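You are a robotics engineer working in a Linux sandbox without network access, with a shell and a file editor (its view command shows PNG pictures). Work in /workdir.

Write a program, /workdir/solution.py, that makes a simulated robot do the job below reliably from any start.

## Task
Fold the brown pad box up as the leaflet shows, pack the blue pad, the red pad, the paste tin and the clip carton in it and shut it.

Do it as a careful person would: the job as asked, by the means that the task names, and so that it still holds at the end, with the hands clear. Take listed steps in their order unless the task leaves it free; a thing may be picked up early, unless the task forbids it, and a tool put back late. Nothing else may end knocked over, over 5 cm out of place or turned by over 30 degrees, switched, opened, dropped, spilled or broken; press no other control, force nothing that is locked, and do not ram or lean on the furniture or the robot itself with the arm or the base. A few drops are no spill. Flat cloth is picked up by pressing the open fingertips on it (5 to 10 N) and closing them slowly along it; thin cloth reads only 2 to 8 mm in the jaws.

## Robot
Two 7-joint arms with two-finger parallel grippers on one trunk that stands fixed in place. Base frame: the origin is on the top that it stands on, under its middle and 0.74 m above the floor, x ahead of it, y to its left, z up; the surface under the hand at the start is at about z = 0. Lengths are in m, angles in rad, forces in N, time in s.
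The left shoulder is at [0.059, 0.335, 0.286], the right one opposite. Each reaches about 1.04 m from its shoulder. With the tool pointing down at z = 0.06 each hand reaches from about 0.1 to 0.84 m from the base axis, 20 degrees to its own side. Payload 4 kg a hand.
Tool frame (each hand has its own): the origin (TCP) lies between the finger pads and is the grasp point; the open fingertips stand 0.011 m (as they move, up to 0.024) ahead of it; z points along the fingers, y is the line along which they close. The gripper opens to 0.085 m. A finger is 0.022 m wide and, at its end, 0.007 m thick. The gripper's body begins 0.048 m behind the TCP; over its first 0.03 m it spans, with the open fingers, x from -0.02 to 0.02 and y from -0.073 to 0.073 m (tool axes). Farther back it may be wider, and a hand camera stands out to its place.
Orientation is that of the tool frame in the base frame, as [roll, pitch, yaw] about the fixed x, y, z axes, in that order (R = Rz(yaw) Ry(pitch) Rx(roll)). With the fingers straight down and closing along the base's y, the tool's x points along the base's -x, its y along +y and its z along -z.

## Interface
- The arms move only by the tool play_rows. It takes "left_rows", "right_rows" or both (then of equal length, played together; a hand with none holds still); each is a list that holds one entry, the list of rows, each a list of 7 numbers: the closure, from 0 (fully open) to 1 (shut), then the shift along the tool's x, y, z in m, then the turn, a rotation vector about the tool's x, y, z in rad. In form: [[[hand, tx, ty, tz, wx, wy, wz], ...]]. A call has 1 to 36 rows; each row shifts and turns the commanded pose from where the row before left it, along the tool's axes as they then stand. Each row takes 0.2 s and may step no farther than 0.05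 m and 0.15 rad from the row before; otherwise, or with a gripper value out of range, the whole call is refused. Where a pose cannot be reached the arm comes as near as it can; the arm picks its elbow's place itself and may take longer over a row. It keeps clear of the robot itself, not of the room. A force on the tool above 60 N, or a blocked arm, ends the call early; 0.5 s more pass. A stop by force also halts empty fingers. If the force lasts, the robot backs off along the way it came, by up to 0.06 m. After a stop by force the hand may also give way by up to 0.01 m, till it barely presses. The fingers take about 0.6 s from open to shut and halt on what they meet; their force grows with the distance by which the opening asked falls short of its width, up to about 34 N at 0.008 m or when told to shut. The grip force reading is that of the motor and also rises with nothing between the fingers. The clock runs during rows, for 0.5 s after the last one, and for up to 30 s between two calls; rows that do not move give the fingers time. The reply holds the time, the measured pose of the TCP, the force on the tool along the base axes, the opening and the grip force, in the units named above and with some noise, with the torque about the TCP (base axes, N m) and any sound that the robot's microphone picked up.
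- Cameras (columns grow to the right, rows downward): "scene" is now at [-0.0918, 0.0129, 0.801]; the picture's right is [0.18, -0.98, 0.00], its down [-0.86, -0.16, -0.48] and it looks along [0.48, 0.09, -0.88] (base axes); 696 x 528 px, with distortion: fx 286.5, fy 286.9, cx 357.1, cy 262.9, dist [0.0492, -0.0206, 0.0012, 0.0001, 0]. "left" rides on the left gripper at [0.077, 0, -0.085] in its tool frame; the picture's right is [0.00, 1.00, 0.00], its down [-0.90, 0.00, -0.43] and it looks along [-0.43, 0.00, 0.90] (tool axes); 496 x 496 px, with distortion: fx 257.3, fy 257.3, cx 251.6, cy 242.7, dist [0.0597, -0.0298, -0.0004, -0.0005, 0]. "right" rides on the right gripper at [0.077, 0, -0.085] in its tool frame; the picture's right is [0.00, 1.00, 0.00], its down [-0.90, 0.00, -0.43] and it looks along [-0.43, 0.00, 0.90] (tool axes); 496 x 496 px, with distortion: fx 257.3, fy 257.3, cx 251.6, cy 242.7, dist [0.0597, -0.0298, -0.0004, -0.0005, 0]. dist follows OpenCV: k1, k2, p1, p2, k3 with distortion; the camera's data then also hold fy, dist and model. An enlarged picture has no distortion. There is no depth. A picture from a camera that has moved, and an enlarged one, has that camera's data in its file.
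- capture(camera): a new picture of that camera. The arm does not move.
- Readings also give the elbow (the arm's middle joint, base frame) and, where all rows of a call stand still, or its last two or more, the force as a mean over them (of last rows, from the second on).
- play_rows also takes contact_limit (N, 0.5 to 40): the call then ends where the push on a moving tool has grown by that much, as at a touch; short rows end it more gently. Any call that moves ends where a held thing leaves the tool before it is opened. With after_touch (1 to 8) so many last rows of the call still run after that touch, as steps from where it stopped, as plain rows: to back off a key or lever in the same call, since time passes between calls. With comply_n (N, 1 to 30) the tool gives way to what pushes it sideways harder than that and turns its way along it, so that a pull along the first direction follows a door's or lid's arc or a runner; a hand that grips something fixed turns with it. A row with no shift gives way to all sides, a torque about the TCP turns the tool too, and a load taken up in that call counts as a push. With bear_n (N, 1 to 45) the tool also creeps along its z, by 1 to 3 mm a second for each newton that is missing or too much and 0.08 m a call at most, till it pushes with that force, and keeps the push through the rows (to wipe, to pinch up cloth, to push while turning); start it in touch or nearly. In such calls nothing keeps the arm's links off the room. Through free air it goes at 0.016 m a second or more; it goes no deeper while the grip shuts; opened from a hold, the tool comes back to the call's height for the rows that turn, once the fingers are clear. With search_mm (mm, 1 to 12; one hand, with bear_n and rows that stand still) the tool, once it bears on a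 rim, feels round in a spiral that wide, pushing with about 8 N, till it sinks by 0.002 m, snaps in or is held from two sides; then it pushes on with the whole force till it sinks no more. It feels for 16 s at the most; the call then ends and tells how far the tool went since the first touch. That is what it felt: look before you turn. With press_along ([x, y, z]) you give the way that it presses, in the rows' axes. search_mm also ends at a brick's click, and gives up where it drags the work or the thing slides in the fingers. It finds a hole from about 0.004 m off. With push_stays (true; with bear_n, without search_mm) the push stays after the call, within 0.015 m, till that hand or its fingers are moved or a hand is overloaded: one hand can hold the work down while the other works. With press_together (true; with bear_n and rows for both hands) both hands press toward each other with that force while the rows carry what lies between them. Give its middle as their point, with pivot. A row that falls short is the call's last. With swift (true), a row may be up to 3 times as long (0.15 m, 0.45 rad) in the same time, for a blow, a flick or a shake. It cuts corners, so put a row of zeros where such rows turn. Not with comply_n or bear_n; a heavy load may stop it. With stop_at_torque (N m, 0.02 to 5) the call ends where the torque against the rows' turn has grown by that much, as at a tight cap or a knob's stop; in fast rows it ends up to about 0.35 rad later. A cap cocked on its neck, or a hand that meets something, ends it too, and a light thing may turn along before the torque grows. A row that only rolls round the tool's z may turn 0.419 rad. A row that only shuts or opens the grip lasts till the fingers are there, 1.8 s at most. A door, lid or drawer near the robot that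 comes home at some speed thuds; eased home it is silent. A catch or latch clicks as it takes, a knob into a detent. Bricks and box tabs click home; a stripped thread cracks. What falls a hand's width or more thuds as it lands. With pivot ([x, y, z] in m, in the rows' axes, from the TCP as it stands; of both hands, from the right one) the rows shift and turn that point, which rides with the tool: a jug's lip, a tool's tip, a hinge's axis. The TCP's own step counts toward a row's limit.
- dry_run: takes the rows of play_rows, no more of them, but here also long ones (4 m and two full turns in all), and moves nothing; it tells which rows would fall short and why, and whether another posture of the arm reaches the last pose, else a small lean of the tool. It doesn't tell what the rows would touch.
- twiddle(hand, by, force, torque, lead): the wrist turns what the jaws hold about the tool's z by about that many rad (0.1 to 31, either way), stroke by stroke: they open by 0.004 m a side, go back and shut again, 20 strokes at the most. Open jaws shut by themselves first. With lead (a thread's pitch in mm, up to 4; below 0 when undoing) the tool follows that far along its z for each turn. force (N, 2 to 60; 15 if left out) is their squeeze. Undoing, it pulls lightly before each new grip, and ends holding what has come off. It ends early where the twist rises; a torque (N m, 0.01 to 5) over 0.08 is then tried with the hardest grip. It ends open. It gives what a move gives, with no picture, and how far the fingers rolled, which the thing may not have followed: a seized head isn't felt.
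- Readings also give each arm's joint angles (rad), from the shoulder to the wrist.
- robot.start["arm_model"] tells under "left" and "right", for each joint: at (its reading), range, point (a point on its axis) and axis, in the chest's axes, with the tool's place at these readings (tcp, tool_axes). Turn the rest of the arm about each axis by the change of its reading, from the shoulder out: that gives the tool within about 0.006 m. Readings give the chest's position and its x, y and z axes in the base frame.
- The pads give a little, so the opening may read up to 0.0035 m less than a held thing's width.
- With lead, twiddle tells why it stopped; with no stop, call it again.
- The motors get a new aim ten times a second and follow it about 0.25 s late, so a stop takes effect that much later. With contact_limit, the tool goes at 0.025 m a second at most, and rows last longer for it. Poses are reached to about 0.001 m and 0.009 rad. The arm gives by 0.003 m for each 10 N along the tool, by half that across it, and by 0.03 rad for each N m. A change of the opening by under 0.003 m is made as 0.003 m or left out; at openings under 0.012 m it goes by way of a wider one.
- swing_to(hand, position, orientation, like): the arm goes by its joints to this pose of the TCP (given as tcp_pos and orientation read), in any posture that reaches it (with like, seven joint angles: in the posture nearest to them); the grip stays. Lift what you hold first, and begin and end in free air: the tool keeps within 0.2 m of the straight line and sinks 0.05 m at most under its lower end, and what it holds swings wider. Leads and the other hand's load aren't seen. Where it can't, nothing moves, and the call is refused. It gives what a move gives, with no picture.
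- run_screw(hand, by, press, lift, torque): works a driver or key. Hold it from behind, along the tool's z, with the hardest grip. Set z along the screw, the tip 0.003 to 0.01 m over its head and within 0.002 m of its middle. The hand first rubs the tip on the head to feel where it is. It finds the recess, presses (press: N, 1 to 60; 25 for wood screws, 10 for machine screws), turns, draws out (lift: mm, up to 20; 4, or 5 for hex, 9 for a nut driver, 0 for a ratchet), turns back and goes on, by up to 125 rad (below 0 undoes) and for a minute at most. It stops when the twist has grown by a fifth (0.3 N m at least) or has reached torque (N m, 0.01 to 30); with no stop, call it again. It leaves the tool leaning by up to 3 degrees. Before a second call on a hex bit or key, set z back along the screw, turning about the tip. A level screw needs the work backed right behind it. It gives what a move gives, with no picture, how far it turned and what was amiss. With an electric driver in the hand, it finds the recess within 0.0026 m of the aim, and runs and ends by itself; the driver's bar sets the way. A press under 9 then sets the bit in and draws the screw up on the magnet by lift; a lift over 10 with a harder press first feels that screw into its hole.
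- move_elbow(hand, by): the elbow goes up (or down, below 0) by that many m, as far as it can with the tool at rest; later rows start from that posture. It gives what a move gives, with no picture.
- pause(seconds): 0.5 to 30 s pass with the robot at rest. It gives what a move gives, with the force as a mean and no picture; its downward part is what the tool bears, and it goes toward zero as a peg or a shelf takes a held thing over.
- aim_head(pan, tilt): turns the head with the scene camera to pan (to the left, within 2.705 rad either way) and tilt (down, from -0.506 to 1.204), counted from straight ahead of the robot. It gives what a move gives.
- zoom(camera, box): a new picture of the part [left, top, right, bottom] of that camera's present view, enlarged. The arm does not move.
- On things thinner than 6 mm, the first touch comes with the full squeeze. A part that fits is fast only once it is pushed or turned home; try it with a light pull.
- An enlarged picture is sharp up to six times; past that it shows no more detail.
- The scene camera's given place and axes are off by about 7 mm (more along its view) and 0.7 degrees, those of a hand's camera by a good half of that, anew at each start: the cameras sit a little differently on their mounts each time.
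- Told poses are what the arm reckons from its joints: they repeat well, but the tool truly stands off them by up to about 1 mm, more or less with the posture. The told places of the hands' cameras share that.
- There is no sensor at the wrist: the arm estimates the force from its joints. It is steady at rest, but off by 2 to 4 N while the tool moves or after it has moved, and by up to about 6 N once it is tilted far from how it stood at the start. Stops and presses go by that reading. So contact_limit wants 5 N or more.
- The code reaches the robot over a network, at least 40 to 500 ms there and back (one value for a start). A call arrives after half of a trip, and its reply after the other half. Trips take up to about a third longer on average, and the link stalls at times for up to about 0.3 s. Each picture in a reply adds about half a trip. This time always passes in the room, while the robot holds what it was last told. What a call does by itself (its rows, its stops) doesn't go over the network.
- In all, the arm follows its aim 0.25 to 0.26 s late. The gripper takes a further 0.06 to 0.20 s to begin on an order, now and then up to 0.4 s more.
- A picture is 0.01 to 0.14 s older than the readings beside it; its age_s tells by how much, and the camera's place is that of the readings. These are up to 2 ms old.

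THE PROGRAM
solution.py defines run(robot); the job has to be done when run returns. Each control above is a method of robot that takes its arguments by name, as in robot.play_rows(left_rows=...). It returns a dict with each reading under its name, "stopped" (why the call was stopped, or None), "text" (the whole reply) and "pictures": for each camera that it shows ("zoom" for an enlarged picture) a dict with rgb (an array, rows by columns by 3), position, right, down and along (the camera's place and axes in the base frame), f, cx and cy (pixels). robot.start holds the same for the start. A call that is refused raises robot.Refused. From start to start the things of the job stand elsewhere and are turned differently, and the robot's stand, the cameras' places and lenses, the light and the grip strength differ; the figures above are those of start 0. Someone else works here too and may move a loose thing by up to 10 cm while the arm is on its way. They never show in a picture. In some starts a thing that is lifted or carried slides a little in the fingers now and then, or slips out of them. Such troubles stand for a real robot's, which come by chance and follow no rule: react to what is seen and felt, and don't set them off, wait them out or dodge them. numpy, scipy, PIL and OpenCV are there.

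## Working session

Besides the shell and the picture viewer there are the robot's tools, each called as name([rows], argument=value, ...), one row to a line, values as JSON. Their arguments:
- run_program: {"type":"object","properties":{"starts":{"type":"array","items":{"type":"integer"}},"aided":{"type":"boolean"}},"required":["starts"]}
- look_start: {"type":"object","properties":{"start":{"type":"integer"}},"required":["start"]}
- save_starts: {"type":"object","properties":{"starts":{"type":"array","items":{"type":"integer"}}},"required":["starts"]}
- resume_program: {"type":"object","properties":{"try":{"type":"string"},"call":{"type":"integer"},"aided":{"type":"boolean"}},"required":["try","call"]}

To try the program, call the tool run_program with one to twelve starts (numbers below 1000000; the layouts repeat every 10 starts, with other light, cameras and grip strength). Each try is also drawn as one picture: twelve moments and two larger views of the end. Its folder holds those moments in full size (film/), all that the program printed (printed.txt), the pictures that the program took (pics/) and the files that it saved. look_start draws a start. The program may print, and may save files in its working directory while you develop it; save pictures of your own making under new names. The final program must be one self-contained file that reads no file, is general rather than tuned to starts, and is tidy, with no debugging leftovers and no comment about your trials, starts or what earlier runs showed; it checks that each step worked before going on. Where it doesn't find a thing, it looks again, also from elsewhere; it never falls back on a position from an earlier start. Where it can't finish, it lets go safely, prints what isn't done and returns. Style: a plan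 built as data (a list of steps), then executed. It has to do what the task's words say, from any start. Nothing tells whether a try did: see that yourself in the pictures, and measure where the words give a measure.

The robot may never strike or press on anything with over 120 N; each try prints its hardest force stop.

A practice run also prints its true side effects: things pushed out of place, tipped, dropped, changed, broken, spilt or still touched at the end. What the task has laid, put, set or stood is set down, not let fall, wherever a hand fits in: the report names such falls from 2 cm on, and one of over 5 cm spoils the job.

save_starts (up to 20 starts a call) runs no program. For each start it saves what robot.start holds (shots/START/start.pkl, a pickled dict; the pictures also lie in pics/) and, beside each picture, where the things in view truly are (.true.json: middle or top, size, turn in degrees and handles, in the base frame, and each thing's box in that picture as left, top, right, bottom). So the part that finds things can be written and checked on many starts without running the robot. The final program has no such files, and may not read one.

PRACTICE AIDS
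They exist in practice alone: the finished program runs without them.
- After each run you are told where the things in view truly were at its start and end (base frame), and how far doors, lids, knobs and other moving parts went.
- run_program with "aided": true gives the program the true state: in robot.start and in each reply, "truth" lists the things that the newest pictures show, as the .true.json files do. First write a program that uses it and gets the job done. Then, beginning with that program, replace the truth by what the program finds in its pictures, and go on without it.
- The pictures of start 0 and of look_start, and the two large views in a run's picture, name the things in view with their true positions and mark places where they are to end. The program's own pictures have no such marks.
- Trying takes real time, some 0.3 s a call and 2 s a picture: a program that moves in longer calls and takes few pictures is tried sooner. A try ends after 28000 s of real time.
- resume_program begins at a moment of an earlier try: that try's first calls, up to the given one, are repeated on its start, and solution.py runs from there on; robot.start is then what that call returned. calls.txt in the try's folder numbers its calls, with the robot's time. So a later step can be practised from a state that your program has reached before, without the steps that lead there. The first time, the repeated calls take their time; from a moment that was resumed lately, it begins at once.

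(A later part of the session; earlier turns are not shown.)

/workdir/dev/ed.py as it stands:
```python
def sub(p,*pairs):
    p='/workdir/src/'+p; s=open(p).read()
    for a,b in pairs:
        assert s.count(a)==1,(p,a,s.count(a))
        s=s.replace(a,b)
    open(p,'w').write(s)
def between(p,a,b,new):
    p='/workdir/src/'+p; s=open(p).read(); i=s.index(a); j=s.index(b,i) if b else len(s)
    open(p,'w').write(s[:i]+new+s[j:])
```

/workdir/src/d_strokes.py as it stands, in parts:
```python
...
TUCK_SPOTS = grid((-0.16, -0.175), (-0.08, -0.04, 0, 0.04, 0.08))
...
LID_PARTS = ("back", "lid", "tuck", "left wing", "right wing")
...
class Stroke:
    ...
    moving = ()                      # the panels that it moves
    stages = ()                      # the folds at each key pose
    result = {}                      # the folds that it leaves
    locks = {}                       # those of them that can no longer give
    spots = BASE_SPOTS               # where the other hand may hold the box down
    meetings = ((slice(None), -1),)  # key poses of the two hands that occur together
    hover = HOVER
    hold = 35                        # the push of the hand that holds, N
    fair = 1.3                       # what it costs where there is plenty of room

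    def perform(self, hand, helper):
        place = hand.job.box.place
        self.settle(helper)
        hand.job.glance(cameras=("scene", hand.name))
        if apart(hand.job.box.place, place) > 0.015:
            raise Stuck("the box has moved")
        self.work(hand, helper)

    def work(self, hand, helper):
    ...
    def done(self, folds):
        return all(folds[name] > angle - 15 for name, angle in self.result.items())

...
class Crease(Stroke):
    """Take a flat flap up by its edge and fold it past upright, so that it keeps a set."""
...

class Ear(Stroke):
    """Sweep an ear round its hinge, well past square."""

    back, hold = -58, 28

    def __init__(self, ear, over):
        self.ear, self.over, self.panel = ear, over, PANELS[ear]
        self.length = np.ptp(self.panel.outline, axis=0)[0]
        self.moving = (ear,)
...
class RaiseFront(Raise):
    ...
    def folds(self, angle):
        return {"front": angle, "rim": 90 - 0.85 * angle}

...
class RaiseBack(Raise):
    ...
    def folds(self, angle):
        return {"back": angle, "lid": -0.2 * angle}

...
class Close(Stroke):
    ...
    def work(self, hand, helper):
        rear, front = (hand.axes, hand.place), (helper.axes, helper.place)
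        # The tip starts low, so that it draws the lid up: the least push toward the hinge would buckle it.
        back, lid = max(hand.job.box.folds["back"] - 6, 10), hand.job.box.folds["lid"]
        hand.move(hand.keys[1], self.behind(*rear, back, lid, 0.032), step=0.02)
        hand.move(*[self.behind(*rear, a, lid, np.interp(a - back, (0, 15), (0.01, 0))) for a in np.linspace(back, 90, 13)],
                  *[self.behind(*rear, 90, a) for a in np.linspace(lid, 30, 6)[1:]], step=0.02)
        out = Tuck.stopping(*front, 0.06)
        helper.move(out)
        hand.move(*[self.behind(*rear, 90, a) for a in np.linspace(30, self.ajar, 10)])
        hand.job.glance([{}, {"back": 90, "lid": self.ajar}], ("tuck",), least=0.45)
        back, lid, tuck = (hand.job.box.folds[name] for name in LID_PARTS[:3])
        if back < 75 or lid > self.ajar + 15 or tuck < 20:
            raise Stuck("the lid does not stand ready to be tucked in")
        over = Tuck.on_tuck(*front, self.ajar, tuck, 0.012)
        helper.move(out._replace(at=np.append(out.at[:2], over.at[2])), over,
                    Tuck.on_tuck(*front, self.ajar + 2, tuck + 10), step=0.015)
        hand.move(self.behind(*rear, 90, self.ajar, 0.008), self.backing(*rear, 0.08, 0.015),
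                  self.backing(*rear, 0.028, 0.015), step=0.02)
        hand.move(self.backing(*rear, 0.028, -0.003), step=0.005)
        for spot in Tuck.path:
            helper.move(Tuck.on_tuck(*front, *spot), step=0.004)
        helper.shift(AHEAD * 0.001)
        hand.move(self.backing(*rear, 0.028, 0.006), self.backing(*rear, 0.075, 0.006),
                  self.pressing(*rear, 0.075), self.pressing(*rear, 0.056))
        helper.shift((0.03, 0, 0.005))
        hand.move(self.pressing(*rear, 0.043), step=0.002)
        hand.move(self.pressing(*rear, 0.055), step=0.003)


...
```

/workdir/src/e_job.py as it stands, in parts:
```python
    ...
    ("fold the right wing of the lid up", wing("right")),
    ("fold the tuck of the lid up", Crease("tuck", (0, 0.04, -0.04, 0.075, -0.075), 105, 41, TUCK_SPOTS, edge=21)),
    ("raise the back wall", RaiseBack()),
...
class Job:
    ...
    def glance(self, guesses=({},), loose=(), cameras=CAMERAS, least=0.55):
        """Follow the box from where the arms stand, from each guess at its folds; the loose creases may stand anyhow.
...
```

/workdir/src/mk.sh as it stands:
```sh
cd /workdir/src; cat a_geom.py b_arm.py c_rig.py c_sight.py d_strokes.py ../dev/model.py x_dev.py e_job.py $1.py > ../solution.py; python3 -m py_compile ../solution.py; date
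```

```bash
cd /workdir; for r in runs/05[5-9]_* runs/06[0-8]_* runs/070_*; do a=$(sed -n '/^== 11/,/^== 12/p' $r/printed.txt | grep -a "SEE.*\[[0-9]*\] \|REST" | tail -2 | sed 's/SEE.*moved [0-9.]*//;s/| lag.*//;s/#.*//' | tr -s ' ' | tr '\n' ' '); b=$(sed -n '/^== 17/,$p' $r/printed.txt | grep -a -B1 -A1 "SEE.*| \[[0-9-]*\] " | head -3 | sed 's/SEE.*moved [0-9.]*//;s/| lag.*//;s/#.*//;s/work[0-9]*//' | tr -s ' ' | tr '\n' ' '); [ -n "$a" ] && echo "${r#runs/} $a || $b"; done 2>/dev/null | cut -c1-200 | tail -40
```

```text
055_start25  | [46] 212 | [43] 222   REST T41   || 
055_start28  | [45] 314 | [45] 317   REST T46   || 
056_start20  | [47] 366 | [47] 366   REST T45   || 
056_start21  | [45] 340 | [45] 338   REST T46   || 
056_start22  | [48] 353 | [48] 350   REST T46   || 
056_start25  | [54] 119 | [51] 111   REST T45   || 
056_start27  | [31] 155 | [43] 269   REST T46   || 
056_start29  | [48] 351 | [48] 357   REST T45   || 
058_start33  | [44] 228 | [45] 236 | [45] 241   REST T45   || 
058_start34  | [44] 331 | [44] 335 | [44] 335   REST T45   || 
058_start35  | [44] 285 | [44] 282 | [44] 281   REST T43   || 
058_start36  | [46] 392 | [47] 390 | [47] 391   REST T46   || 
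058_start38  | [46] 324 | [47] 337 | [47] 342   REST T47   || 
058_start47  | [44] 247 | [46] 252   REST T45   || 
060_start33  | [44] 258 | [44] 263 | [44] 261   REST T44   ||  B91 L60 T44   | [47] 205 | [48] 210   B88 L64 T60  
060_start34  | [46] 386 | [46] 391 | [47] 391   REST T46   ||  B32 L118 T46   | [46] -19 | [74] -11   B32 L118 T46  
060_start43  | [43] 300 | [44] 308 | [43] 305   REST T46   ||  B51 L102 T45   | [-48] 99   the lid does not stand ready to be tucked in 
060_start45  | [50] 251 | [53] 275 | [53] 275   REST T50   ||  B91 L61 T49   | [52] 228 | [53] 229   B90 L63 T61  
060_start52  | [46] 352 | [48] 343 | [47] 350   REST T45   ||  L137 T54   | [42] -9 | [46] 5   L138 T54  
060_start57  | [46] 326 | [47] 330 | [48] 330   REST T46   ||  B91 L61 T46   | [48] 211 | [48] 211   B90 L63 T57  
062_start34  | [45] 378 | [45] 382 | [45] 379   REST T45   ||  B91 L60 T44   | [43] 261 | [42] 255   B90 L62 T55  
062_start44  | [45] 342 | [46] 335 | [45] 342   REST T46   ||  B91 L59 T45   | [46] 200 | [46] 207   B90 L62 T58  
062_start46  | [46] 341 | [48] 323 | [47] 328   REST T46   ||  B91 L60 T46   | [45] 165 | [45] 161   B90 L62 T58  
062_start48  | [45] 311 | [47] 309 | [47] 309   REST T48   ||  B91 L60 T48   | [47] 145 | [48] 151   B90 L63 T59  
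062_start52  | [46] 329 | [47] 327 | [46] 336   REST T44   ||  B91 L58 T44   | [40] 203 | [41] 215   B90 L61 T56  
065_start107  | [45] 307 | [46] 318 | [47] 319   REST T46   ||  B91 L60 T46   | [48] 227 | [48] 225   B89 L62 T59  
065_start115  | [46] 338 | [47] 353 | [46] 344   REST T45   ||  B91 L62 T45   | [45] 245 | [45] 241   B90 L64 T55  
065_start116  | [47] 352 | [48] 356 | [49] 348   REST T46   ||  B91 L58 T46   | [45] 119 | [47] 120   B88 L63 T61  
065_start124  | [46] 320 | [48] 323 | [47] 327   REST T46   ||  B91 L59 T46   | [48] 190 | [49] 188   B90 L63 T60  
065_start49  | [44] 329 | [44] 335 | [44] 327   REST T46   ||  B91 L60 T45   | [44] 185 | [43] 186   B91 L62 T55  
068_start103  | [41] 278 | [40] 273 | [41] 276   REST T46   ||  B91 L60 T46   | [45] 189 | [45] 192   B90 L63 T56  
068_start109  | [44] 366 | [46] 369 | [45] 370   REST T45   ||  B91 L59 T45   | [44] 201 | [46] 190   B90 L62 T57  
068_start118  | [43] 305 | [44] 308 | [44] 305   REST T46   ||  B91 L60 T46   | [48] 190 | [48] 182   B86 L69 T58  
068_start122  | [45] 337 | [47] 345 | [46] 346   REST T46   ||  B91 L59 T46   | [46] 185 | [46] 184   B90 L62 T60  
068_start131  | [47] 375 | [48] 362 | [47] 364   REST T46   ||  B91 L59 T46   | [46] 215 | [47] 215   B90 L63 T59  
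068_start139  | [43] 280 | [46] 285 | [44] 292   REST T46   ||  B91 L59 T46   | [45] 204 | [44] 212   B90 L62 T58  
070_start200  | [40] 312 | [40] 309 | [40] 311   REST T38   ||  B91 L58 T38   | [36] 205 | [32] 208   B91 L61 T47  
070_start203  | [42] 297 | [43] 313 | [42] 299   REST T46   ||  B91 L60 T45   | [45] 196 | [44] 195   B90 L63 T55  
```

```bash
cd /workdir; sed -n '/^def track/,/^def discover/p' src/c_sight.py | head -150; grep -n "^def \|^class " src/c_sight.py
```

```text
def track(box, views, firm):
    """The box where the pictures show it, at its last place or some way off."""
    fits = [align(box, views, firm)]
    if clearness(fits[0], views) < 0.74:
        overhead = [view for view in views if view.camera == "scene"] or views
        trials = search(box, overhead, box.place, 0.13, box.place[2] + rad(np.arange(-45, 46, 3)))
        fits += [align(trial, views, firm) for trial in trials[:3]]
    return max(fits, key=lambda fit: evidence(fit, views))


def discover(box, views, firm):
3:def sample(image, uv):
10:def blur(image, sigma):
14:def ramp(values, none, full):
21:class View:
89:def panel_edges(name):
118:def lineage(name):
127:def visible_edges(box, eye, names=PANELS):
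152:def traced(view, points, directions, offsets):
160:def agreement(box, views, names=PANELS, play=0.0007):
171:def evidence(box, views, names=PANELS, play=0.0007):
180:def align(box, views, firm=(), spreads=(0.004, 0.002, 0.001), cameras=()):
215:def unfolded(box, views, names):
226:def search(box, views, middle, radius, headings):
257:def clearness(box, views):
263:def track(box, views, firm):
273:def discover(box, views, firm):
280:def reconcile(box, views):
308:def at_height(thing, z):
312:def symmetric(*corners):
317:def patch(outline, z, inside, round_about):
331:def pad_looks(colour):
349:def likeness(look, view, places, thinning=1):
358:def best_fit(look, view, place, step, count, angles, thinning=1):
366:def recognise(name, views, expected, radius, bench):
385:def board_under(things):
394:def opened(mask, cells):
398:def survey(views, body, board):
425:class Eyes:
```

```bash
cd /workdir/dev; cat > /tmp/e.py <<'EOF'
from ed import *
sub('d_strokes.py',
 ("    fair = 1.3                       # what it costs where there is plenty of room\n",
  "    fair = 1.3                       # what it costs where there is plenty of room\n    slack = 15                       # by how many degrees a fold may fall short\n"),
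 ("folds[name] > angle - 15 for", "folds[name] > angle - self.slack for"),
 ('''class Ear(Stroke):''', '''class TuckCrease(Crease):
    """With too little set the tuck would miss the tray; with too much it would not spring against the wall to hold the lid."""

    slack = 7

    def __init__(self):
        super().__init__("tuck", (0, 0.04, -0.04, 0.075, -0.075), 108, 46, TUCK_SPOTS, edge=21)


class Ear(Stroke):'''),
 ('''        back, lid = max(hand.job.box.folds["back"] - 6, 10), hand.job.box.folds["lid"]
''', '''        folds = hand.job.box.folds
        back, lid, tuck = max(folds["back"] - 6, 10), folds["lid"], np.clip(folds["tuck"], 40, 55)
'''),
 ('''        hand.job.glance([{}, {"back": 90, "lid": self.ajar}], ("tuck",), least=0.45)
        back, lid, tuck = (hand.job.box.folds[name] for name in LID_PARTS[:3])
        if back < 75 or lid > self.ajar + 15 or tuck < 20:
''', '''        hand.job.glance([{}, {"back": 90, "lid": self.ajar}], least=0.45)
        if hand.job.box.folds["back"] < 75 or hand.job.box.folds["lid"] > self.ajar + 15:
'''),
)
sub('e_job.py', ('Crease("tuck", (0, 0.04, -0.04, 0.075, -0.075), 105, 41, TUCK_SPOTS, edge=21)', 'TuckCrease()'))
EOF
PYTHONPATH=. python3 /tmp/e.py; sed -n '/^def align/,/^def search/p' ../src/c_sight.py; sh ../src/mk.sh m1; cat sum.sh
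```

```text
def align(box, views, firm=(), spreads=(0.004, 0.002, 0.001), cameras=()):
    """The box moved and bent till its edges lie on those in the pictures; the cameras' mounts may be fitted too."""
    bent = [name for name in PANELS if abs(box.folds[name]) > 8 and name not in firm]
    slack = np.array([0.02, 0.02, 0.1] + [0.03] * len(bent) + MOUNT_PLAY * len(cameras))
    mounts = {view.camera: view.mount for view in views}
    before = np.concatenate([np.zeros(3 + len(bent))] + [mounts[camera] for camera in cameras])
    for spread in spreads:
        profiles, slopes = [], []
        for view in views:
            points, directions, owners = visible_edges(box, view.pose()[0])
            uv, across, clarity, usable = traced(view, points, directions, OFFSETS)
            moves = [AHEAD, LEFT, np.cross(UP, points - box.at(0, 0))]
            moves += [np.cross(np.cross(box.way(*PANELS[name].out, 0, name), box.way(0, 0, 1, name)),
                               points - box.at(*PANELS[name].hinge, CARD / 2, name)) * CARRIES[name][owners, None]
                      for name in bent]
            moved = [view.project(points + 1e-4 * move) for move in moves]
            moved += [view.project(points, view.mount + 1e-4 * step) if camera == view.camera else uv
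                      for camera in cameras for step in np.eye(6)]
            kept = usable[:, np.abs(OFFSETS) <= 2 * spread].all(1)
            profiles.append(clarity[kept])
            slopes.append((((np.array(moved) - uv) * across).sum(-1) / ((across ** 2).sum(-1) + 1) / 1e-4).T[kept])
        profiles, slopes = np.vstack(profiles), np.vstack(slopes)
        change = np.zeros(len(slack))
        for _ in range(25):
            weights = profiles * np.exp(-0.5 * ((OFFSETS - (slopes @ change)[:, None]) / spread) ** 2) * 0.0002 / spread ** 3
            change = np.linalg.solve(slopes.T @ (slopes * weights.sum(1)[:, None]) + np.diag(slack ** -2.0),
                                     slopes.T @ (weights @ OFFSETS) - before / slack ** 2)
        before = before + change
        folds = {name: box.folds[name] + np.rad2deg(step) for name, step in zip(bent, change[3:])}
        box = box.moved(box.place + change[:3]).folded(folds)
        for camera, step in zip(cameras, change[3 + len(bent):].reshape(-1, 6)):
            mounts[camera] += step
    return box


def unfolded(box, views, names):
    """The box with each of these creases in turn set to the angle that the pictures bear out best."""
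    carried = [other for other in PANELS if set(names) & set(lineage(other))]
    for name in names * min(len(names), 2):
        angles = box.folds[name] + np.arange(-120, 121, 4)
        trials = [box.folded({name: angle}) for angle in angles if -45 * (name.endswith(("ear", "tuck"))) - 8 < angle < 112]
        box = max(trials, key=lambda trial: evidence(trial, views, carried, 0.0014)
                  - 0.08 * abs(trial.folds[name] - box.folds[name]))
    return box


def search(box, views, middle, radius, headings):
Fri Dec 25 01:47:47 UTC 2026
# sum.sh RUN : troubles of each start
for d in /workdir/runs/$1_start*; do echo "## ${d##*/}"; awk '/^== /{k=$2} /AGAIN|STOP|refused|^  the |no tow|Traceback|Error|>>/{print "[" k "]" substr($0,1,100)}' $d/printed.txt | grep -v "held thing\|as was asked\|touch\|click" | sed 's/  */ /g; s/row [0-9]*/row/g; s/it found no way there; nothing moved//' | uniq -c | sed 's/^ *//' | head -${2:-14}; done
```

run_program(starts=[140,141,143,145,147,148], aided=true)

```text
start 140: the program ran to its end; ended at 1110 s after 662 calls; force stops 0; side effects: none; picture: runs/075_start140/film.png
truly, at the start (base frame, m): brown pad box middle [0.308, -0.007, 0.002], turned 77.0 degrees; blue pad middle [0.428, 0.268, 0.021], turned 95.0 degrees; brown pad box inside top [0.307, -0.006, 0.003], turned 77.0 degrees; red pad middle [0.351, 0.264, 0.021], turned 90.0 degrees; paste tin middle [0.272, 0.261, 0.023], turned 101.0 degrees; clip carton middle [0.197, 0.257, 0.023], turned 97.0 degrees; brown pad box front wall middle [0.392, -0.026, 0.002], turned to -0.0 degrees (shut 90.0, open 0.0); brown pad box wall top middle [0.416, -0.032, 0.002], turned to -0.0 degrees (shut 90.0, open 0.0); brown pad box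 inner wall middle [0.44, -0.038, 0.002], turned to -0.0 degrees (shut 90.0, open 0.0); brown pad box right front ear middle [0.426, 0.11, 0.002], turned to -0.0 degrees (shut 90.0, open 0.0); brown pad box right side middle [0.341, 0.13, 0.002], turned to 0.0 degrees (shut 90.0, open 0.0); brown pad box back wall middle [0.225, 0.013, 0.002], turned to -0.0 degrees (shut 90.0, open 0.0); brown pad box left front ear middle [0.362, -0.164, 0.002], turned to -0.0 degrees (shut 90.0, open 0.0); brown pad box right back ear middle [0.258, 0.15, 0.002], turned to 0.0 degrees (shut 90.0, open 0.0); brown pad box left side middle [0.276, -0.143, 0.002], turned to 0.0 degrees (shut 90.0, open 0.0); brown pad box left back ear middle [0.193, -0.124, 0.002], turned to 0.0 degrees (shut 90.0, open 0.0)
truly, at the end (base frame, m): brown pad box middle [0.392, -0.209, 0.002], turned 44.0 degrees; brown pad box left front ear middle [0.369, -0.317, 0.023], turned to 89.5 degrees (shut 90.0, open 0.0); brown pad box wall top middle [0.435, -0.253, 0.045], turned to 81.8 degrees (shut 90.0, open 0.0); brown pad box left lid wing middle [0.309, -0.285, 0.031], turned to 96.6 degrees (shut 90.0, open 0.0); brown pad box lid flap middle [0.429, -0.247, 0.031], turned to 87.8 degrees (shut 90.0, open 0.0); brown pad box left side middle [0.307, -0.293, 0.023], turned to 89.7 degrees (shut 90.0, open 0.0); brown pad box front wall middle [0.437, -0.255, 0.023], turned to 89.4 degrees (shut 90.0, open 0.0); brown pad box inner wall middle [0.432, -0.25, 0.024], turned to 97.2 degrees (shut 90.0, open 0.0); brown pad box lid middle [0.387, -0.204, 0.046], turned to 91.3 degrees (shut 90.0, open 0.0); brown pad box back wall middle [0.346, -0.163, 0.023], turned to 86.9 degrees (shut 90.0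, open 0.0); brown pad box right lid wing middle [0.47, -0.128, 0.031], turned to 97.2 degrees (shut 90.0, open 0.0); pad kit board middle [0.312, 0.262, 0.006], turned 93.0 degrees; brown pad box left back ear middle [0.282, -0.232, 0.023], turned to 89.3 degrees (shut 90.0, open 0.0); brown pad box right side middle [0.477, -0.126, 0.023], turned to 89.6 degrees (shut 90.0, open 0.0); beige shorts middle [0.222, -0.629, 0.036], its own corners (two of the hem, then the upper outer ends) [[0.272, -0.641, 0.001], [0.266, -0.524, 0.001], [0.156, -0.511, 0.004], [0.134, -0.66, 0.002]], the middle of its top edge [0.202, -0.553, 0.001], 17% lying open
truly, parts that move: brown pad box front wall turns from 90 (shut) to 0 (open) degrees: -0 at the start, -0.1 to 93.4 on the way, 89.4 at the end; brown pad box wall top turns from 90 (shut) to 0 (open) degrees: -0 at the start, -0.1 to 124.7 on the way, 81.8 at the end; brown pad box inner wall turns from 90 (shut) to 0 (open) degrees: -0 at the start, -5.8 to 108.7 on the way, 97.2 at the end; brown pad box right front ear turns from 90 (shut) to 0 (open) degrees: -0 at the start, -68.5 to 152 on the way, 89.5 at the end; brown pad box right side turns from 90 (shut) to 0 (open) degrees: 0 at the start, 0 to 158.4 on the way, 89.6 at the end; brown pad box back wall turns from 90 (shut) to 0 (open) degrees: -0 at the start, -0.2 to 90.6 on the way, 86.9 at the end; brown pad box left front ear turns from 90 (shut) to 0 (open) degrees: -0 at the start, -60.2 to 147.6 on the way, 89.5 at the end; brown pad box right back ear turns from 90 (shut) to 0 (open) degrees: 0 at the start, -68.5 to 162.8 on the way, 89.3 at the end
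 4] w0 | 0.393 -0.211 -45 #646 1085s
  work1761 B86 L79 T104 | lag [5 0 4] F [ 8 -3  7] w0 | 0.393 -0.211 -45 #647 1086s
  work1763 B86 L80 T100 | lag [0 0 2] F [-2  0  6] w0 | 0.392 -0.209 -45 #649 1089s
  work1766 B87 L91 T88 | lag [3 0 3] F [3 0 6] w0 | 0.392 -0.209 -45 #651 1093s
  work1767 B87 L91 T88 | lag [ 0 -1 -1] F [ 2 -1  2] w0 | 0.392 -0.209 -45 #652 1094s
   SEE 0.74 err [ 0.7  1.  -0.1] moved 0.003 | [87, 93, 87, 101, 96] 308 | [87, 93, 54, 59, 96] 331 #657
  REST    B87 L91 T88 | lag [ 0 -1 -1] F [ 2 -1  2] w0 | 0.392 -0.209 -45 #657 1097s
  END     F89 R82 I97 B87 L91 T88 lS90 rS90 lfe90 rfe90 lbe89 rbe89 lW97 rW97 | lag [0 0 0] F [ 1 -2  1] w0 | 0.392 -0.209 -45 #662 1108s
---------------------------------------------------------------------------------------------------------------------------------------------------------------------------------------------------------------------------------------------------------------------------------------------------------------------------------------------------------------------------------------------------------------------------------------------------------------------------------------------------------------------------------------------------------------------------------------------------------------------------------------------------------------------------------------------------------------------------------------------------------------------------------------------------------------------------------------------------------------------------------------------------------------------------------------------------------------------------------------------------------------------------------------------------------------------------------------------------------------------------------------------------------------------------------------------------------------------------------------------------------------------------------------------------------------------------------------------------------------------------------------------------------------------------------------------------------------------------------------------------------------------------------------------------------------------------------------------------------------------------------------------------------------------------------------------------------------------------------------------------------------------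---------------------------------------------------------------------------------------------------

start 141: the program ran to its end; ended at 934 s after 670 calls; force stops 0; side effects: none; picture: runs/075_start141/film.png
truly, at the start (base frame, m): brown pad box middle [0.333, -0.024, 0.002], turned 72.0 degrees; blue pad middle [0.421, 0.281, 0.021], turned 91.0 degrees; brown pad box inside top [0.332, -0.023, 0.003], turned 72.0 degrees; red pad middle [0.344, 0.281, 0.021], turned 86.0 degrees; paste tin middle [0.265, 0.282, 0.023], turned 97.0 degrees; clip carton middle [0.19, 0.283, 0.023], turned 93.0 degrees; brown pad box right side middle [0.376, 0.11, 0.002], turned to 0.0 degrees (shut 90.0, open 0.0); brown pad box front wall middle [0.415, -0.05, 0.002], turned to -0.0 degrees (shut 90.0, open 0.0); brown pad box right front ear middle [0.46, 0.083, 0.002], turned to -0.0 degrees (shut 90.0, open 0.0); brown pad box wall top middle [0.439, -0.058, 0.002], turned to -0.0 degrees (shut 90.0, open 0.0); brown pad box right back ear middle [0.295, 0.136, 0.002], turned to 0.0 degrees (shut 90.0, open 0.0); brown pad box back wall middle [0.252, 0.002, 0.002], turned to -0.0 degrees (shut 90.0, open 0.0); brown pad box inner wall middle [0.462, -0.065, 0.002], turned to -0.0 degrees (shut 90.0, open 0.0); pad kit board middle [0.305, 0.282, 0.006], turned 89.0 degrees; brown pad box right lid wing middle [0.212, 0.152, 0.002], turned to 0.0 degrees (shut 90.0, open 0.0); brown pad box lid middle [0.175, 0.027, 0.002], turned to -0.0 degrees (shut 90.0, open 0.0)
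truly, at the end (base frame, m): brown pad box middle [0.396, -0.212, 0.002], turned 47.0 degrees; brown pad box left front ear middle [0.377, -0.32, 0.024], turned to 89.5 degrees (shut 90.0, open 0.0); brown pad box wall top middle [0.44, -0.253, 0.045], turned to 81.2 degrees (shut 90.0, open 0.0); brown pad box left lid wing middle [0.315, -0.291, 0.03], turned to 94.2 degrees (shut 90.0, open 0.0); brown pad box left side middle [0.314, -0.299, 0.023], turned to 89.0 degrees (shut 90.0, open 0.0); brown pad box lid flap middle [0.434, -0.248, 0.029], turned to 87.1 degrees (shut 90.0, open 0.0); brown pad box front wall middle [0.443, -0.256, 0.023], turned to 89.4 degrees (shut 90.0, open 0.0); brown pad box inner wall middle [0.437, -0.251, 0.025], turned to 97.7 degrees (shut 90.0, open 0.0); brown pad box right back ear middle [0.416, -0.101, 0.023], turned to 89.4 degrees (shut 90.0, open 0.0); brown pad box lid middle [0.39, -0.207, 0.045], turned to 92.2 degrees (shut 90.0, open 0.0); brown pad box back wall middle [0.348, -0.167, 0.023], turned to 87.0 degrees (shut 90.0, open 0.0); brown pad box left back ear middle [0.286, -0.239, 0.023], turned to 89.3 degrees (shut 90.0, open 0.0); brown pad box right lid wing middle [0.47, -0.126, 0.03], turned to 94.6 degrees (shut 90.0, open 0.0); brown pad box right side middle [0.477, -0.124, 0.023], turned to 88.9 degrees (shut 90.0, open 0.0); pad kit board middle [0.305, 0.282, 0.006], turned 89.0 degrees; beige shorts middle [0.222, -0.629, 0.036], its own corners (two of the hem, then the upper outer ends) [[0.272, -0.641, 0.001], [0.266, -0.524, 0.001], [0.156, -0.511, 0.004], [0.134, -0.66, 0.002]], the middle of its top edge [0.202, -0.553, 0.001], 17% lying open
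truly, parts that move: brown pad box right side turns from 90 (shut) to 0 (open) degrees: 0 at the start, 0 to 148.9 on the way, 88.9 at the end; brown pad box front wall turns from 90 (shut) to 0 (open) degrees: -0 at the start, -0 to 93.2 on the way, 89.4 at the end; brown pad box right front ear turns from 90 (shut) to 0 (open) degrees: -0 at the start, -35.3 to 153.8 on the way, 89.5 at the end; brown pad box wall top turns from 90 (shut) to 0 (open) degrees: -0 at the start, -0.1 to 122.7 on the way, 81.2 at the end; brown pad box right back ear turns from 90 (shut) to 0 (open) degrees: 0 at the start, -35.2 to 161.8 on the way, 89.4 at the end; brown pad box back wall turns from 90 (shut) to 0 (open) degrees: -0 at the start, -0.2 to 90.6 on the way, 87 at the end; brown pad box inner wall turns from 90 (shut) to 0 (open) degrees: -0 at the start, -6.8 to 108.8 on the way, 97.7 at the end; brown pad box right lid wing turns from 90 (shut) to 0 (open) degrees: 0 at the start, 0 to 172 on the way, 94.6 at the end
13s
  work1761 B90 L74 T107 | lag [4 0 3] F [7 0 7] w0 | 0.396 -0.212 -43 #655 914s
  work1763 B86 L81 T96 | lag [0 0 5] F [-4  1  9] w0 | 0.396 -0.211 -43 #657 917s
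  work1766 B87 L92 T87 | lag [ 2 -1  3] F [1 0 5] w0 | 0.396 -0.212 -43 #659 920s
  work1767 B87 L92 T87 | lag [0 0 0] F [ 1 -1  0] w0 | 0.396 -0.212 -43 #660 921s
   SEE 0.77 err [-0.6 -0.1 -0.2] moved 0.002 | [87, 93, 51, 62, 93] 360 | [87, 92, 56, 62, 93] 372 #665
  REST    B87 L92 T87 | lag [0 0 0] F [ 0 -1  0] w0 | 0.396 -0.212 -43 #665 923s
   SEE 0.76 err [-2.3 -0.3  0. ] moved 0.003 #670
  END     F89 R81 I98 B87 L92 T87 lS89 rS89 lfe90 rfe90 lbe89 rbe89 lW95 rW94 | lag [0 0 0] F [1 0 0] w0 | 0.396 -0.212 -43 #670 933s
------------------------------------------------------------------------------------------------------------------------------------------------------------------------------------------------------------------------------------------------------------------------------------------------------------------------------------------------------------------------------------------------------------------------------------------------------------------------------------------------------------------------------------------------------------------------------------------------------------------------------------------------------------------------------------------------------------------------------------------------------------------------------------------------------------------------------------------------------------------------------------------------------------------------------------------------------------------------------------------------------------------------------------------------------------------------------------------------------------------------------------------------------------------------------------------------------------------------------------------------------------------------------------------------------------------------------------------------------------------------------------------------------------------------------------------------------------------------------------------------------------------------------------------------------------------------------------------------------------------------------------------------------------------------------------------------------------------------------------------------------------------------------------------------------------------------------------------------------------------------

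start 143: the program ran to its end; ended at 1306 s after 852 calls; force stops 0; side effects: none; picture: runs/075_start143/film.png
truly, at the start (base frame, m): brown pad box middle [0.077, -0.127, 0.002], turned 51.0 degrees; blue pad middle [0.344, -0.049, 0.021], turned 51.0 degrees; brown pad box inside top [0.075, -0.126, 0.003], turned 51.0 degrees; red pad middle [0.286, 0.001, 0.021], turned 46.0 degrees; paste tin middle [0.226, 0.053, 0.023], turned 57.0 degrees; clip carton middle [0.169, 0.102, 0.023], turned 53.0 degrees; pad kit board middle [0.256, 0.027, 0.006], turned 49.0 degrees; brown pad box right front ear middle [0.233, -0.073, 0.002], turned to -0.0 degrees (shut 90.0, open 0.0)
truly, at the end (base frame, m): brown pad box middle [-0.176, -0.225, 0.002], turned 90.0 degrees; blue pad middle [-0.206, -0.279, 0.012], turned 90.0 degrees; brown pad box inside top [-0.178, -0.225, 0.003], turned 90.0 degrees; red pad middle [-0.206, -0.171, 0.012], turned 90.0 degrees; paste tin middle [0.226, 0.053, 0.023], turned 57.0 degrees; clip carton middle [0.169, 0.102, 0.023], turned 53.0 degrees; pad kit board middle [0.256, 0.027, 0.006], turned 49.0 degrees; beige shorts middle [-0.429, -0.531, 0.036], its own corners (two of the hem, then the upper outer ends) [[-0.403, -0.575, 0.001], [-0.323, -0.488, 0.001], [-0.392, -0.401, 0.004], [-0.513, -0.491, 0.002]], the middle of its top edge [-0.39, -0.464, 0.001], 17% lying open; brown pad box left side middle [-0.175, -0.344, 0.023], turned to 89.5 degrees (shut 90.0, open 0.0); brown pad box left lid wing middle [-0.329, -0.34, 0.058], turned to 90.9 degrees (shut 90.0, open 0.0); brown pad box left back ear middle [-0.239, -0.32, 0.023], turned to 82.9 degrees (shut 90.0, open 0.0);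 brown pad box right side middle [-0.177, -0.105, 0.023], turned to 89.5 degrees (shut 90.0, open 0.0); brown pad box wall top middle [-0.115, -0.224, 0.045], turned to 80.8 degrees (shut 90.0, open 0.0); brown pad box front wall middle [-0.111, -0.224, 0.023], turned to 89.4 degrees (shut 90.0, open 0.0)
truly, parts that move: brown pad box right front ear turns from 90 (shut) to 0 (open) degrees: -0 at the start, -47.4 to 144.1 on the way, 89.5 at the end; brown pad box inner wall turns from 90 (shut) to 0 (open) degrees: -0 at the start, -6.2 to 107.8 on the way, 98.1 at the end; brown pad box wall top turns from 90 (shut) to 0 (open) degrees: -0 at the start, -0 to 124.2 on the way, 80.8 at the end; brown pad box front wall turns from 90 (shut) to 0 (open) degrees: -0 at the start, -0.1 to 92.3 on the way, 89.4 at the end; brown pad box right side turns from 90 (shut) to 0 (open) degrees: 0 at the start, 0 to 152.9 on the way, 89.5 at the end; brown pad box right back ear turns from 90 (shut) to 0 (open) degrees: 0 at the start, -52.4 to 162.9 on the way, 83.3 at the end; brown pad box back wall turns from 90 (shut) to 0 (open) degrees: -0 at the start, -0.2 to 65.3 on the way, 23.6 at the end; brown pad box left front ear turns from 90 (shut) to 0 (open) degrees: -0 at the start, -68.2 to 148.9 on the way, 89.5 at the end

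   left 1.0 [0.024 0.055]
   THING past r0.02 ['0.09', '0.05', '0.00'] [ 12. -10.   0.] 3 #833
   THING past r0.15 ['0.56', '0.53', '0.12'] [-4. -3. -5.] -60 #841
   THING past r0.03 ['0.55', '0.54', '0.53'] [-6. -3.  0.] -59 #842
   left 1.2 [0.024 0.055]
   THING past r0.02 ['0.06', '0.01'] [ 3. -3.  0.] -59 #849
Traceback (most recent call last):
  File "solution.py", line 2642, in do
    (self.fold if isinstance(step, Stroke) else self.pack)(step)
    ~~~~~~~~~~~~~~~~~~~~~~~~~~~~~~~~~~~~~~~~~~~~~~~~~~~~~~^^^^^^
  File "solution.py", line 2626, in pack
    raise Failed(f"the {pack.name} does not come to lie in the tray")
<run_path>.Failed: the paste tin does not come to lie in the tray
----------------------------------------------------------------------------------------------------------------------------------------------------------------------------------------------------------------------------------------------------------------------------------------------------------------------------------------------------------------------------------------------------------------------------------------------------------------------------------------------------------------------------------------------------------------------------------------------------------------------------------------------------------------------------------------------------------------------------------------------------------------------------------------------------------------------------------------------------------------------------------------------------------------------------------------------------------------------------------------------------------------------------------------------------------------------------------------------------------------------------------------------------------------------------------------------------------------------------------------------------------------------------------------------------------------------------------------------------------------------------------------------------------------------------------------------------------------------------------------------------------------------------------------------------------------------------------------------------------------------------------------------------------------------------------------------------------------------------------------------------------------------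--------------------------------------------------------------------------------------------------

start 145: the program ran to its end; ended at 1613 s after 983 calls; force stops 0; side effects: none; picture: runs/075_start145/film.png
truly, at the start (base frame, m): brown pad box middle [0.047, -0.164, 0.002], turned 45.0 degrees; blue pad middle [0.316, -0.062, 0.021], turned 41.0 degrees; brown pad box inside top [0.046, -0.163, 0.003], turned 45.0 degrees; red pad middle [0.268, -0.002, 0.021], turned 36.0 degrees; paste tin middle [0.218, 0.059, 0.023], turned 47.0 degrees; clip carton middle [0.171, 0.118, 0.023], turned 43.0 degrees; brown pad box inner wall middle [0.143, -0.26, 0.002], turned to -0.0 degrees (shut 90.0, open 0.0); pad kit board middle [0.243, 0.028, 0.006], turned 39.0 degrees
truly, at the end (base frame, m): brown pad box middle [-0.177, -0.225, 0.002], turned 90.0 degrees; brown pad box inside top [-0.179, -0.225, 0.003], turned 90.0 degrees; beige shorts middle [-0.429, -0.531, 0.036], its own corners (two of the hem, then the upper outer ends) [[-0.403, -0.575, 0.001], [-0.323, -0.488, 0.001], [-0.392, -0.401, 0.004], [-0.513, -0.491, 0.002]], the middle of its top edge [-0.39, -0.464, 0.001], 17% lying open; pad kit board middle [0.243, 0.028, 0.006], turned 39.0 degrees; brown pad box left lid wing middle [-0.182, -0.339, 0.027], turned to 91.3 degrees (shut 90.0, open 0.0); brown pad box left side middle [-0.178, -0.344, 0.023], turned to 89.3 degrees (shut 90.0, open 0.0); brown pad box right front ear middle [-0.115, -0.133, 0.023], turned to 89.5 degrees (shut 90.0, open 0.0); brown pad box wall top middle [-0.116, -0.225, 0.045], turned to 82.0 degrees (shut 90.0, open 0.0); brown pad box lid middle [-0.184, -0.225, 0.043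], turned to 94.1 degrees (shut 90.0, open 0.0); brown pad box front wall middle [-0.113, -0.225, 0.023], turned to 89.4 degrees (shut 90.0, open 0.0); brown pad box right side middle [-0.176, -0.106, 0.023], turned to 89.3 degrees (shut 90.0, open 0.0); brown pad box right lid wing middle [-0.181, -0.112, 0.027], turned to 94.8 degrees (shut 90.0, open 0.0); brown pad box inner wall middle [-0.12, -0.225, 0.024], turned to 97.0 degrees (shut 90.0, open 0.0); brown pad box back wall middle [-0.242, -0.224, 0.023], turned to 87.2 degrees (shut 90.0, open 0.0); brown pad box lid flap middle [-0.124, -0.225, 0.025], turned to 85.4 degrees (shut 90.0, open 0.0)
truly, parts that move: brown pad box inner wall turns from 90 (shut) to 0 (open) degrees: -0 at the start, -6.5 to 106.8 on the way, 97 at the end; brown pad box right front ear turns from 90 (shut) to 0 (open) degrees: -0 at the start, -58.4 to 145.5 on the way, 89.5 at the end; brown pad box right side turns from 90 (shut) to 0 (open) degrees: 0 at the start, 0 to 155.4 on the way, 89.3 at the end; brown pad box right back ear turns from 90 (shut) to 0 (open) degrees: 0 at the start, -58.4 to 162.1 on the way, 89.4 at the end; brown pad box front wall turns from 90 (shut) to 0 (open) degrees: -0 at the start, -0.1 to 92.8 on the way, 89.4 at the end; brown pad box wall top turns from 90 (shut) to 0 (open) degrees: -0 at the start, -0.2 to 123.3 on the way, 82 at the end; brown pad box back wall turns from 90 (shut) to 0 (open) degrees: -0 at the start, -0.2 to 90.6 on the way, 87.2 at the end; brown pad box right lid wing turns from 90 (shut) to 0 (open) degrees: 0 at the start, 0 to 172 on the way, 94.8 at the end
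  work1761 B88 L74 T108 | lag [5 0 1] F [6 2 4] w0 | -0.174 -0.224 0 #967 1585s
  work1761 B88 L77 T108 | lag [4 0 3] F [7 3 6] w0 | -0.175 -0.225 0 #968 1586s
  work1763 B86 L82 T99 | lag [-1  0  4] F [-1  0 13] w0 | -0.177 -0.225 0 #970 1589s
  work1766 B87 L94 T86 | lag [1 0 2] F [0 1 8] w0 | -0.177 -0.225 0 #972 1592s
  work1767 B87 L94 T85 | lag [0 0 0] F [ 0  1 -3] w0 | -0.177 -0.225 0 #973 1594s
   SEE 0.80 err [-0.6 -1.3 -0.4] moved 0.004 | [89, 93, 64, 93, 47] 399 #978
  REST    B87 L94 T85 | lag [0 0 0] F [1 2 0] w0 | -0.177 -0.225 0 #978 1596s
  END     F89 R82 I97 B87 L94 T85 lS89 rS89 lfe90 rfe90 lbe89 rbe90 lW95 rW91 | lag [0 0 0] F [-1  0 -1] w0 | -0.177 -0.225 -0 #983 1612s
---------------------------------------------------------------------------------------------------------------------------------------------------------------------------------------------------------------------------------------------------------------------------------------------------------------------------------------------------------------------------------------------------------------------------------------------------------------------------------------------------------------------------------------------------------------------------------------------------------------------------------------------------------------------------------------------------------------------------------------------------------------------------------------------------------------------------------------------------------------------------------------------------------------------------------------------------------------------------------------------------------------------------------------------------------------------------------------------------------------------------------------------------------------------------------------------------------------------------------------------------------------------------------------------------------------------------------------------------------------------------------------------------------------------------------------------------------------------------------------------------------------------------------------------------------------------------------------------------------------------------------------------------------------------------------------------------------------------------------------------------------------------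---------------------------------------------------------------------------------------------------

start 147: the program ran to its end; ended at 1535 s after 860 calls; force stops 0; side effects: none; picture: runs/075_start147/film.png
truly, at the start (base frame, m): brown pad box middle [0.021, -0.182, 0.002], turned 43.0 degrees; blue pad middle [0.354, -0.043, 0.021], turned 50.0 degrees; brown pad box inside top [0.02, -0.181, 0.003], turned 43.0 degrees; red pad middle [0.297, 0.009, 0.021], turned 45.0 degrees; paste tin middle [0.238, 0.062, 0.023], turned 56.0 degrees; clip carton middle [0.183, 0.113, 0.023], turned 52.0 degrees; pad kit board middle [0.268, 0.035, 0.006], turned 48.0 degrees; brown pad box right front ear middle [0.184, -0.151, 0.002], turned to -0.0 degrees (shut 90.0, open 0.0); brown pad box right side middle [0.125, -0.087, 0.002], turned to 0.0 degrees (shut 90.0, open 0.0); brown pad box right back ear middle [0.067, -0.024, 0.002], turned to 0.0 degrees (shut 90.0, open 0.0)
truly, at the end (base frame, m): brown pad box middle [-0.179, -0.226, 0.002], turned 90.0 degrees; brown pad box inside top [-0.18, -0.226, 0.003], turned 90.0 degrees; beige shorts middle [-0.429, -0.531, 0.036], its own corners (two of the hem, then the upper outer ends) [[-0.403, -0.575, 0.001], [-0.323, -0.488, 0.001], [-0.392, -0.401, 0.004], [-0.513, -0.491, 0.002]], the middle of its top edge [-0.39, -0.464, 0.001], 17% lying open; brown pad box left lid wing middle [-0.183, -0.341, 0.027], turned to 90.8 degrees (shut 90.0, open 0.0); brown pad box left side middle [-0.178, -0.346, 0.023], turned to 89.4 degrees (shut 90.0, open 0.0); pad kit board middle [0.268, 0.035, 0.006], turned 48.0 degrees; brown pad box right front ear middle [-0.118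, -0.134, 0.023], turned to 89.5 degrees (shut 90.0, open 0.0); brown pad box wall top middle [-0.118, -0.226, 0.045], turned to 81.7 degrees (shut 90.0, open 0.0); brown pad box lid middle [-0.186, -0.226, 0.043], turned to 94.5 degrees (shut 90.0, open 0.0); brown pad box front wall middle [-0.114, -0.226, 0.023], turned to 89.4 degrees (shut 90.0, open 0.0); brown pad box right side middle [-0.179, -0.107, 0.023], turned to 89.6 degrees (shut 90.0, open 0.0); brown pad box back wall middle [-0.244, -0.227, 0.023], turned to 87.2 degrees (shut 90.0, open 0.0); brown pad box inner wall middle [-0.121, -0.226, 0.025], turned to 97.4 degrees (shut 90.0, open 0.0); brown pad box right lid wing middle [-0.184, -0.114, 0.027], turned to 96.8 degrees (shut 90.0, open 0.0); brown pad box lid flap middle [-0.126, -0.226, 0.024], turned to 84.9 degrees (shut 90.0, open 0.0)
truly, parts that move: brown pad box right front ear turns from 90 (shut) to 0 (open) degrees: -0 at the start, -43.4 to 146.4 on the way, 89.5 at the end; brown pad box right side turns from 90 (shut) to 0 (open) degrees: 0 at the start, 0 to 151.7 on the way, 89.6 at the end; brown pad box right back ear turns from 90 (shut) to 0 (open) degrees: 0 at the start, -48 to 163.2 on the way, 89.3 at the end; brown pad box back wall turns from 90 (shut) to 0 (open) degrees: -0 at the start, -0.2 to 90.6 on the way, 87.2 at the end; brown pad box lid turns from 90 (shut) to 0 (open) degrees: -0 at the start, -6.6 to 94.5 on the way, 94.5 at the end; brown pad box left back ear turns from 90 (shut) to 0 (open) degrees: 0 at the start, -70.6 to 161.5 on the way, 89.3 at the end; brown pad box left side turns from 90 (shut) to 0 (open) degrees: 0 at the start, -0.1 to 158.8 on the way, 89.4 at the end; brown pad box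 front wall turns from 90 (shut) to 0 (open) degrees: -0 at the start, -0.1 to 93.2 on the way, 89.4 at the end
1s
  work1761 B85 L78 T94 | lag [6 0 1] F [7 2 4] w0 | -0.176 -0.226 1 #843 1502s
  work1761 B86 L80 T95 | lag [5 0 4] F [8 3 9] w0 | -0.176 -0.226 1 #844 1504s
  work1763 B86 L82 T92 | lag [0 0 1] F [ 3 -1  4] w0 | -0.179 -0.226 1 #846 1507s
  work1766 B87 L94 T85 | lag [0 0 1] F [3 1 4] w0 | -0.179 -0.226 1 #848 1510s
  work1767 B87 L94 T85 | lag [ 0 -1  0] F [ 2 -1  0] w0 | -0.179 -0.226 1 #849 1512s
   SEE 0.78 err [-1.  -0.6 -0.3] moved 0.006 | [91, 88, 68, 83, 62] 449 #854
  REST    B87 L94 T85 | lag [0 0 0] F [3 0 0] w0 | -0.179 -0.226 1 #854 1514s
  END     F89 R82 I97 B87 L94 T85 lS90 rS89 lfe90 rfe90 lbe89 rbe89 lW97 rW91 | lag [0 0 0] F [-4 -1  1] w0 | -0.179 -0.226 0 #860 1533s
-----------------------------------------------------------------------------------------------------------------------------------------------------------------------------------------------------------------------------------------------------------------------------------------------------------------------------------------------------------------------------------------------------------------------------------------------------------------------------------------------------------------------------------------------------------------------------------------------------------------------------------------------------------------------------------------------------------------------------------------------------------------------------------------------------------------------------------------------------------------------------------------------------------------------------------------------------------------------------------------------------------------------------------------------------------------------------------------------------------------------------------------------------------------------------------------------------------------------------------------------------------------------------------------------------------------------------------------------------------------------------------------------------------------------------------------------------------------------------------------------------------------------------------------------------------------------------------------------------------------------------------------------------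-------------------------------------------------------------------------------------------------------------------------------------------------------------------------------------------------------------------

start 148: the program ran to its end; ended at 1822 s after 1029 calls; force stops 1, the hardest at 64 N; side effects: none; picture: runs/075_start148/film.png
truly, at the start (base frame, m): brown pad box middle [0.072, -0.135, 0.002], turned 48.0 degrees; blue pad middle [0.359, -0.025, 0.021], turned 52.0 degrees; brown pad box inside top [0.071, -0.134, 0.003], turned 48.0 degrees; red pad middle [0.3, 0.024, 0.021], turned 47.0 degrees; paste tin middle [0.239, 0.075, 0.023], turned 58.0 degrees; clip carton middle [0.181, 0.123, 0.023], turned 54.0 degrees; pad kit board middle [0.27, 0.05, 0.006], turned 50.0 degrees; brown pad box right front ear middle [0.232, -0.09, 0.002], turned to -0.0 degrees (shut 90.0, open 0.0); brown pad box inner wall middle [0.172, -0.226, 0.002], turned to -0.0 degrees (shut 90.0, open 0.0); brown pad box right side middle [0.167, -0.031, 0.002], turned to 0.0 degrees (shut 90.0, open 0.0); brown pad box wall top middle [0.154, -0.209, 0.002], turned to -0.0 degrees (shut 90.0, open 0.0)
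truly, at the end (base frame, m): brown pad box middle [-0.125, -0.156, 0.002], turned 138.0 degrees; blue pad middle [-0.105, -0.216, 0.012], turned -42.0 degrees; brown pad box inside top [-0.126, -0.157, 0.003], turned 138.0 degrees; red pad middle [-0.185, -0.143, 0.012], turned 138.0 degrees; paste tin middle [-0.149, -0.099, 0.014], turned 61.0 degrees; clip carton middle [-0.082, -0.161, 0.014], turned -42.0 degrees; pad kit board middle [0.27, 0.05, 0.006], turned 50.0 degrees; brown pad box wall top middle [-0.084, -0.11, 0.045], turned to 81.1 degrees (shut 90.0, open 0.0); brown pad box front wall middle [-0.082, -0.108, 0.023], turned to 89.4 degrees (shut 90.0, open 0.0); brown pad box inner wall middle [-0.087, -0.113, 0.025], turned to 97.8 degrees (shut 90.0, open 0.0); brown pad box lid flap middle [-0.164, -0.199, 0.157], turned to 64.8 degrees (shut 90.0, open 0.0); brown pad box left side middle [-0.036, -0.236, 0.023], turned to 89.5 degrees (shut 90.0, open 0.0); brown pad box left lid wing middle [-0.086, -0.281, 0.094], turned to 95.5 degrees (shut 90.0, open 0.0); brown pad box lid middle [-0.181, -0.217, 0.093], turned to 47.4 degrees (shut 90.0, open 0.0); brown pad box right side middle [-0.213, -0.076, 0.023], turned to 89.8 degrees (shut 90.0, open 0.0)
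truly, parts that move: brown pad box right front ear turns from 90 (shut) to 0 (open) degrees: -0 at the start, -61 to 147.6 on the way, 89.5 at the end; brown pad box inner wall turns from 90 (shut) to 0 (open) degrees: -0 at the start, -6.2 to 109 on the way, 97.8 at the end; brown pad box right side turns from 90 (shut) to 0 (open) degrees: 0 at the start, 0 to 156.9 on the way, 89.8 at the end; brown pad box wall top turns from 90 (shut) to 0 (open) degrees: -0 at the start, -0.1 to 122.8 on the way, 81.1 at the end; brown pad box back wall turns from 90 (shut) to 0 (open) degrees: -0 at the start, -0.2 to 90.6 on the way, 71.1 at the end; brown pad box right back ear turns from 90 (shut) to 0 (open) degrees: 0 at the start, -65.6 to 162.9 on the way, 86.4 at the end; brown pad box lid turns from 90 (shut) to 0 (open) degrees: -0 at the start, -0.5 to 83.5 on the way, 47.4 at the end; brown pad box front wall turns from 90 (shut) to 0 (open) degrees: -0 at the start, -0.1 to 93.7 on the way, 89.4 at the end
 are from after the stop); the commanded pose is now the measured one
  work1750 B71 L64 T65 | lag [0 0 0] F [-1  3  4] w0 | -0.125 -0.156 48 #1015 1785s
  the right hand was stopped
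   SEE 0.66 err [0.5 1.1 0.3] moved 0.004 | [91, -4, 75, 93, 111] 188 | [91, 90, 87, 93, 111] 204 | [107, 24, 24, 90, 81] 200 | [93, 92, 70, 86, 93] 180 #1019
   SEE 0.71 err [ 1.1  0.6 -0.1] moved 0.001 | [90, -4, 74, 92, 111] 310 | [90, -4, 74, 95, 112] 299 | [97, 98, 89, 85, 110] 296 #1026
  REST    B71 L47 T65 | lag [0 0 0] F [ 2 -1  0] w0 | -0.125 -0.156 48 #1026 1808s
  END     F89 R81 I98 B71 L47 T65 lS90 rS90 lfe90 rfe90 lbe86 rbe86 lW90 rW96 | lag [0 0 0] F [ 0 -1  0] w0 | -0.125 -0.156 48 #1029 1808s
------------------------------------------------------------------------------------------------------------------------------------------------------------------------------------------------------------------------------------------------------------------------------------------------------------------------------------------------------------------------------------------------------------------------------------------------------------------------------------------------------------------------------------------------------------------------------------------------------------------------------------------------------------------------------------------------------------------------------------------------------------------------------------------------------------------------------------------------------------------------------------------------------------------------------------------------------------------------------------------------------------------------------------------------------------------------------------------------------------------------------------------------------------------------------------------------------------------------------------------------------------------------------------------------------------------------------------------------------------------------------------------------------------------------------------------------------------------------------------------------------------------------------------------------------------------------------------------------------------------------------------------------------------------------------------------------------------------------------------------------------------------------------------------------------------------------------------------------------------------------
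```

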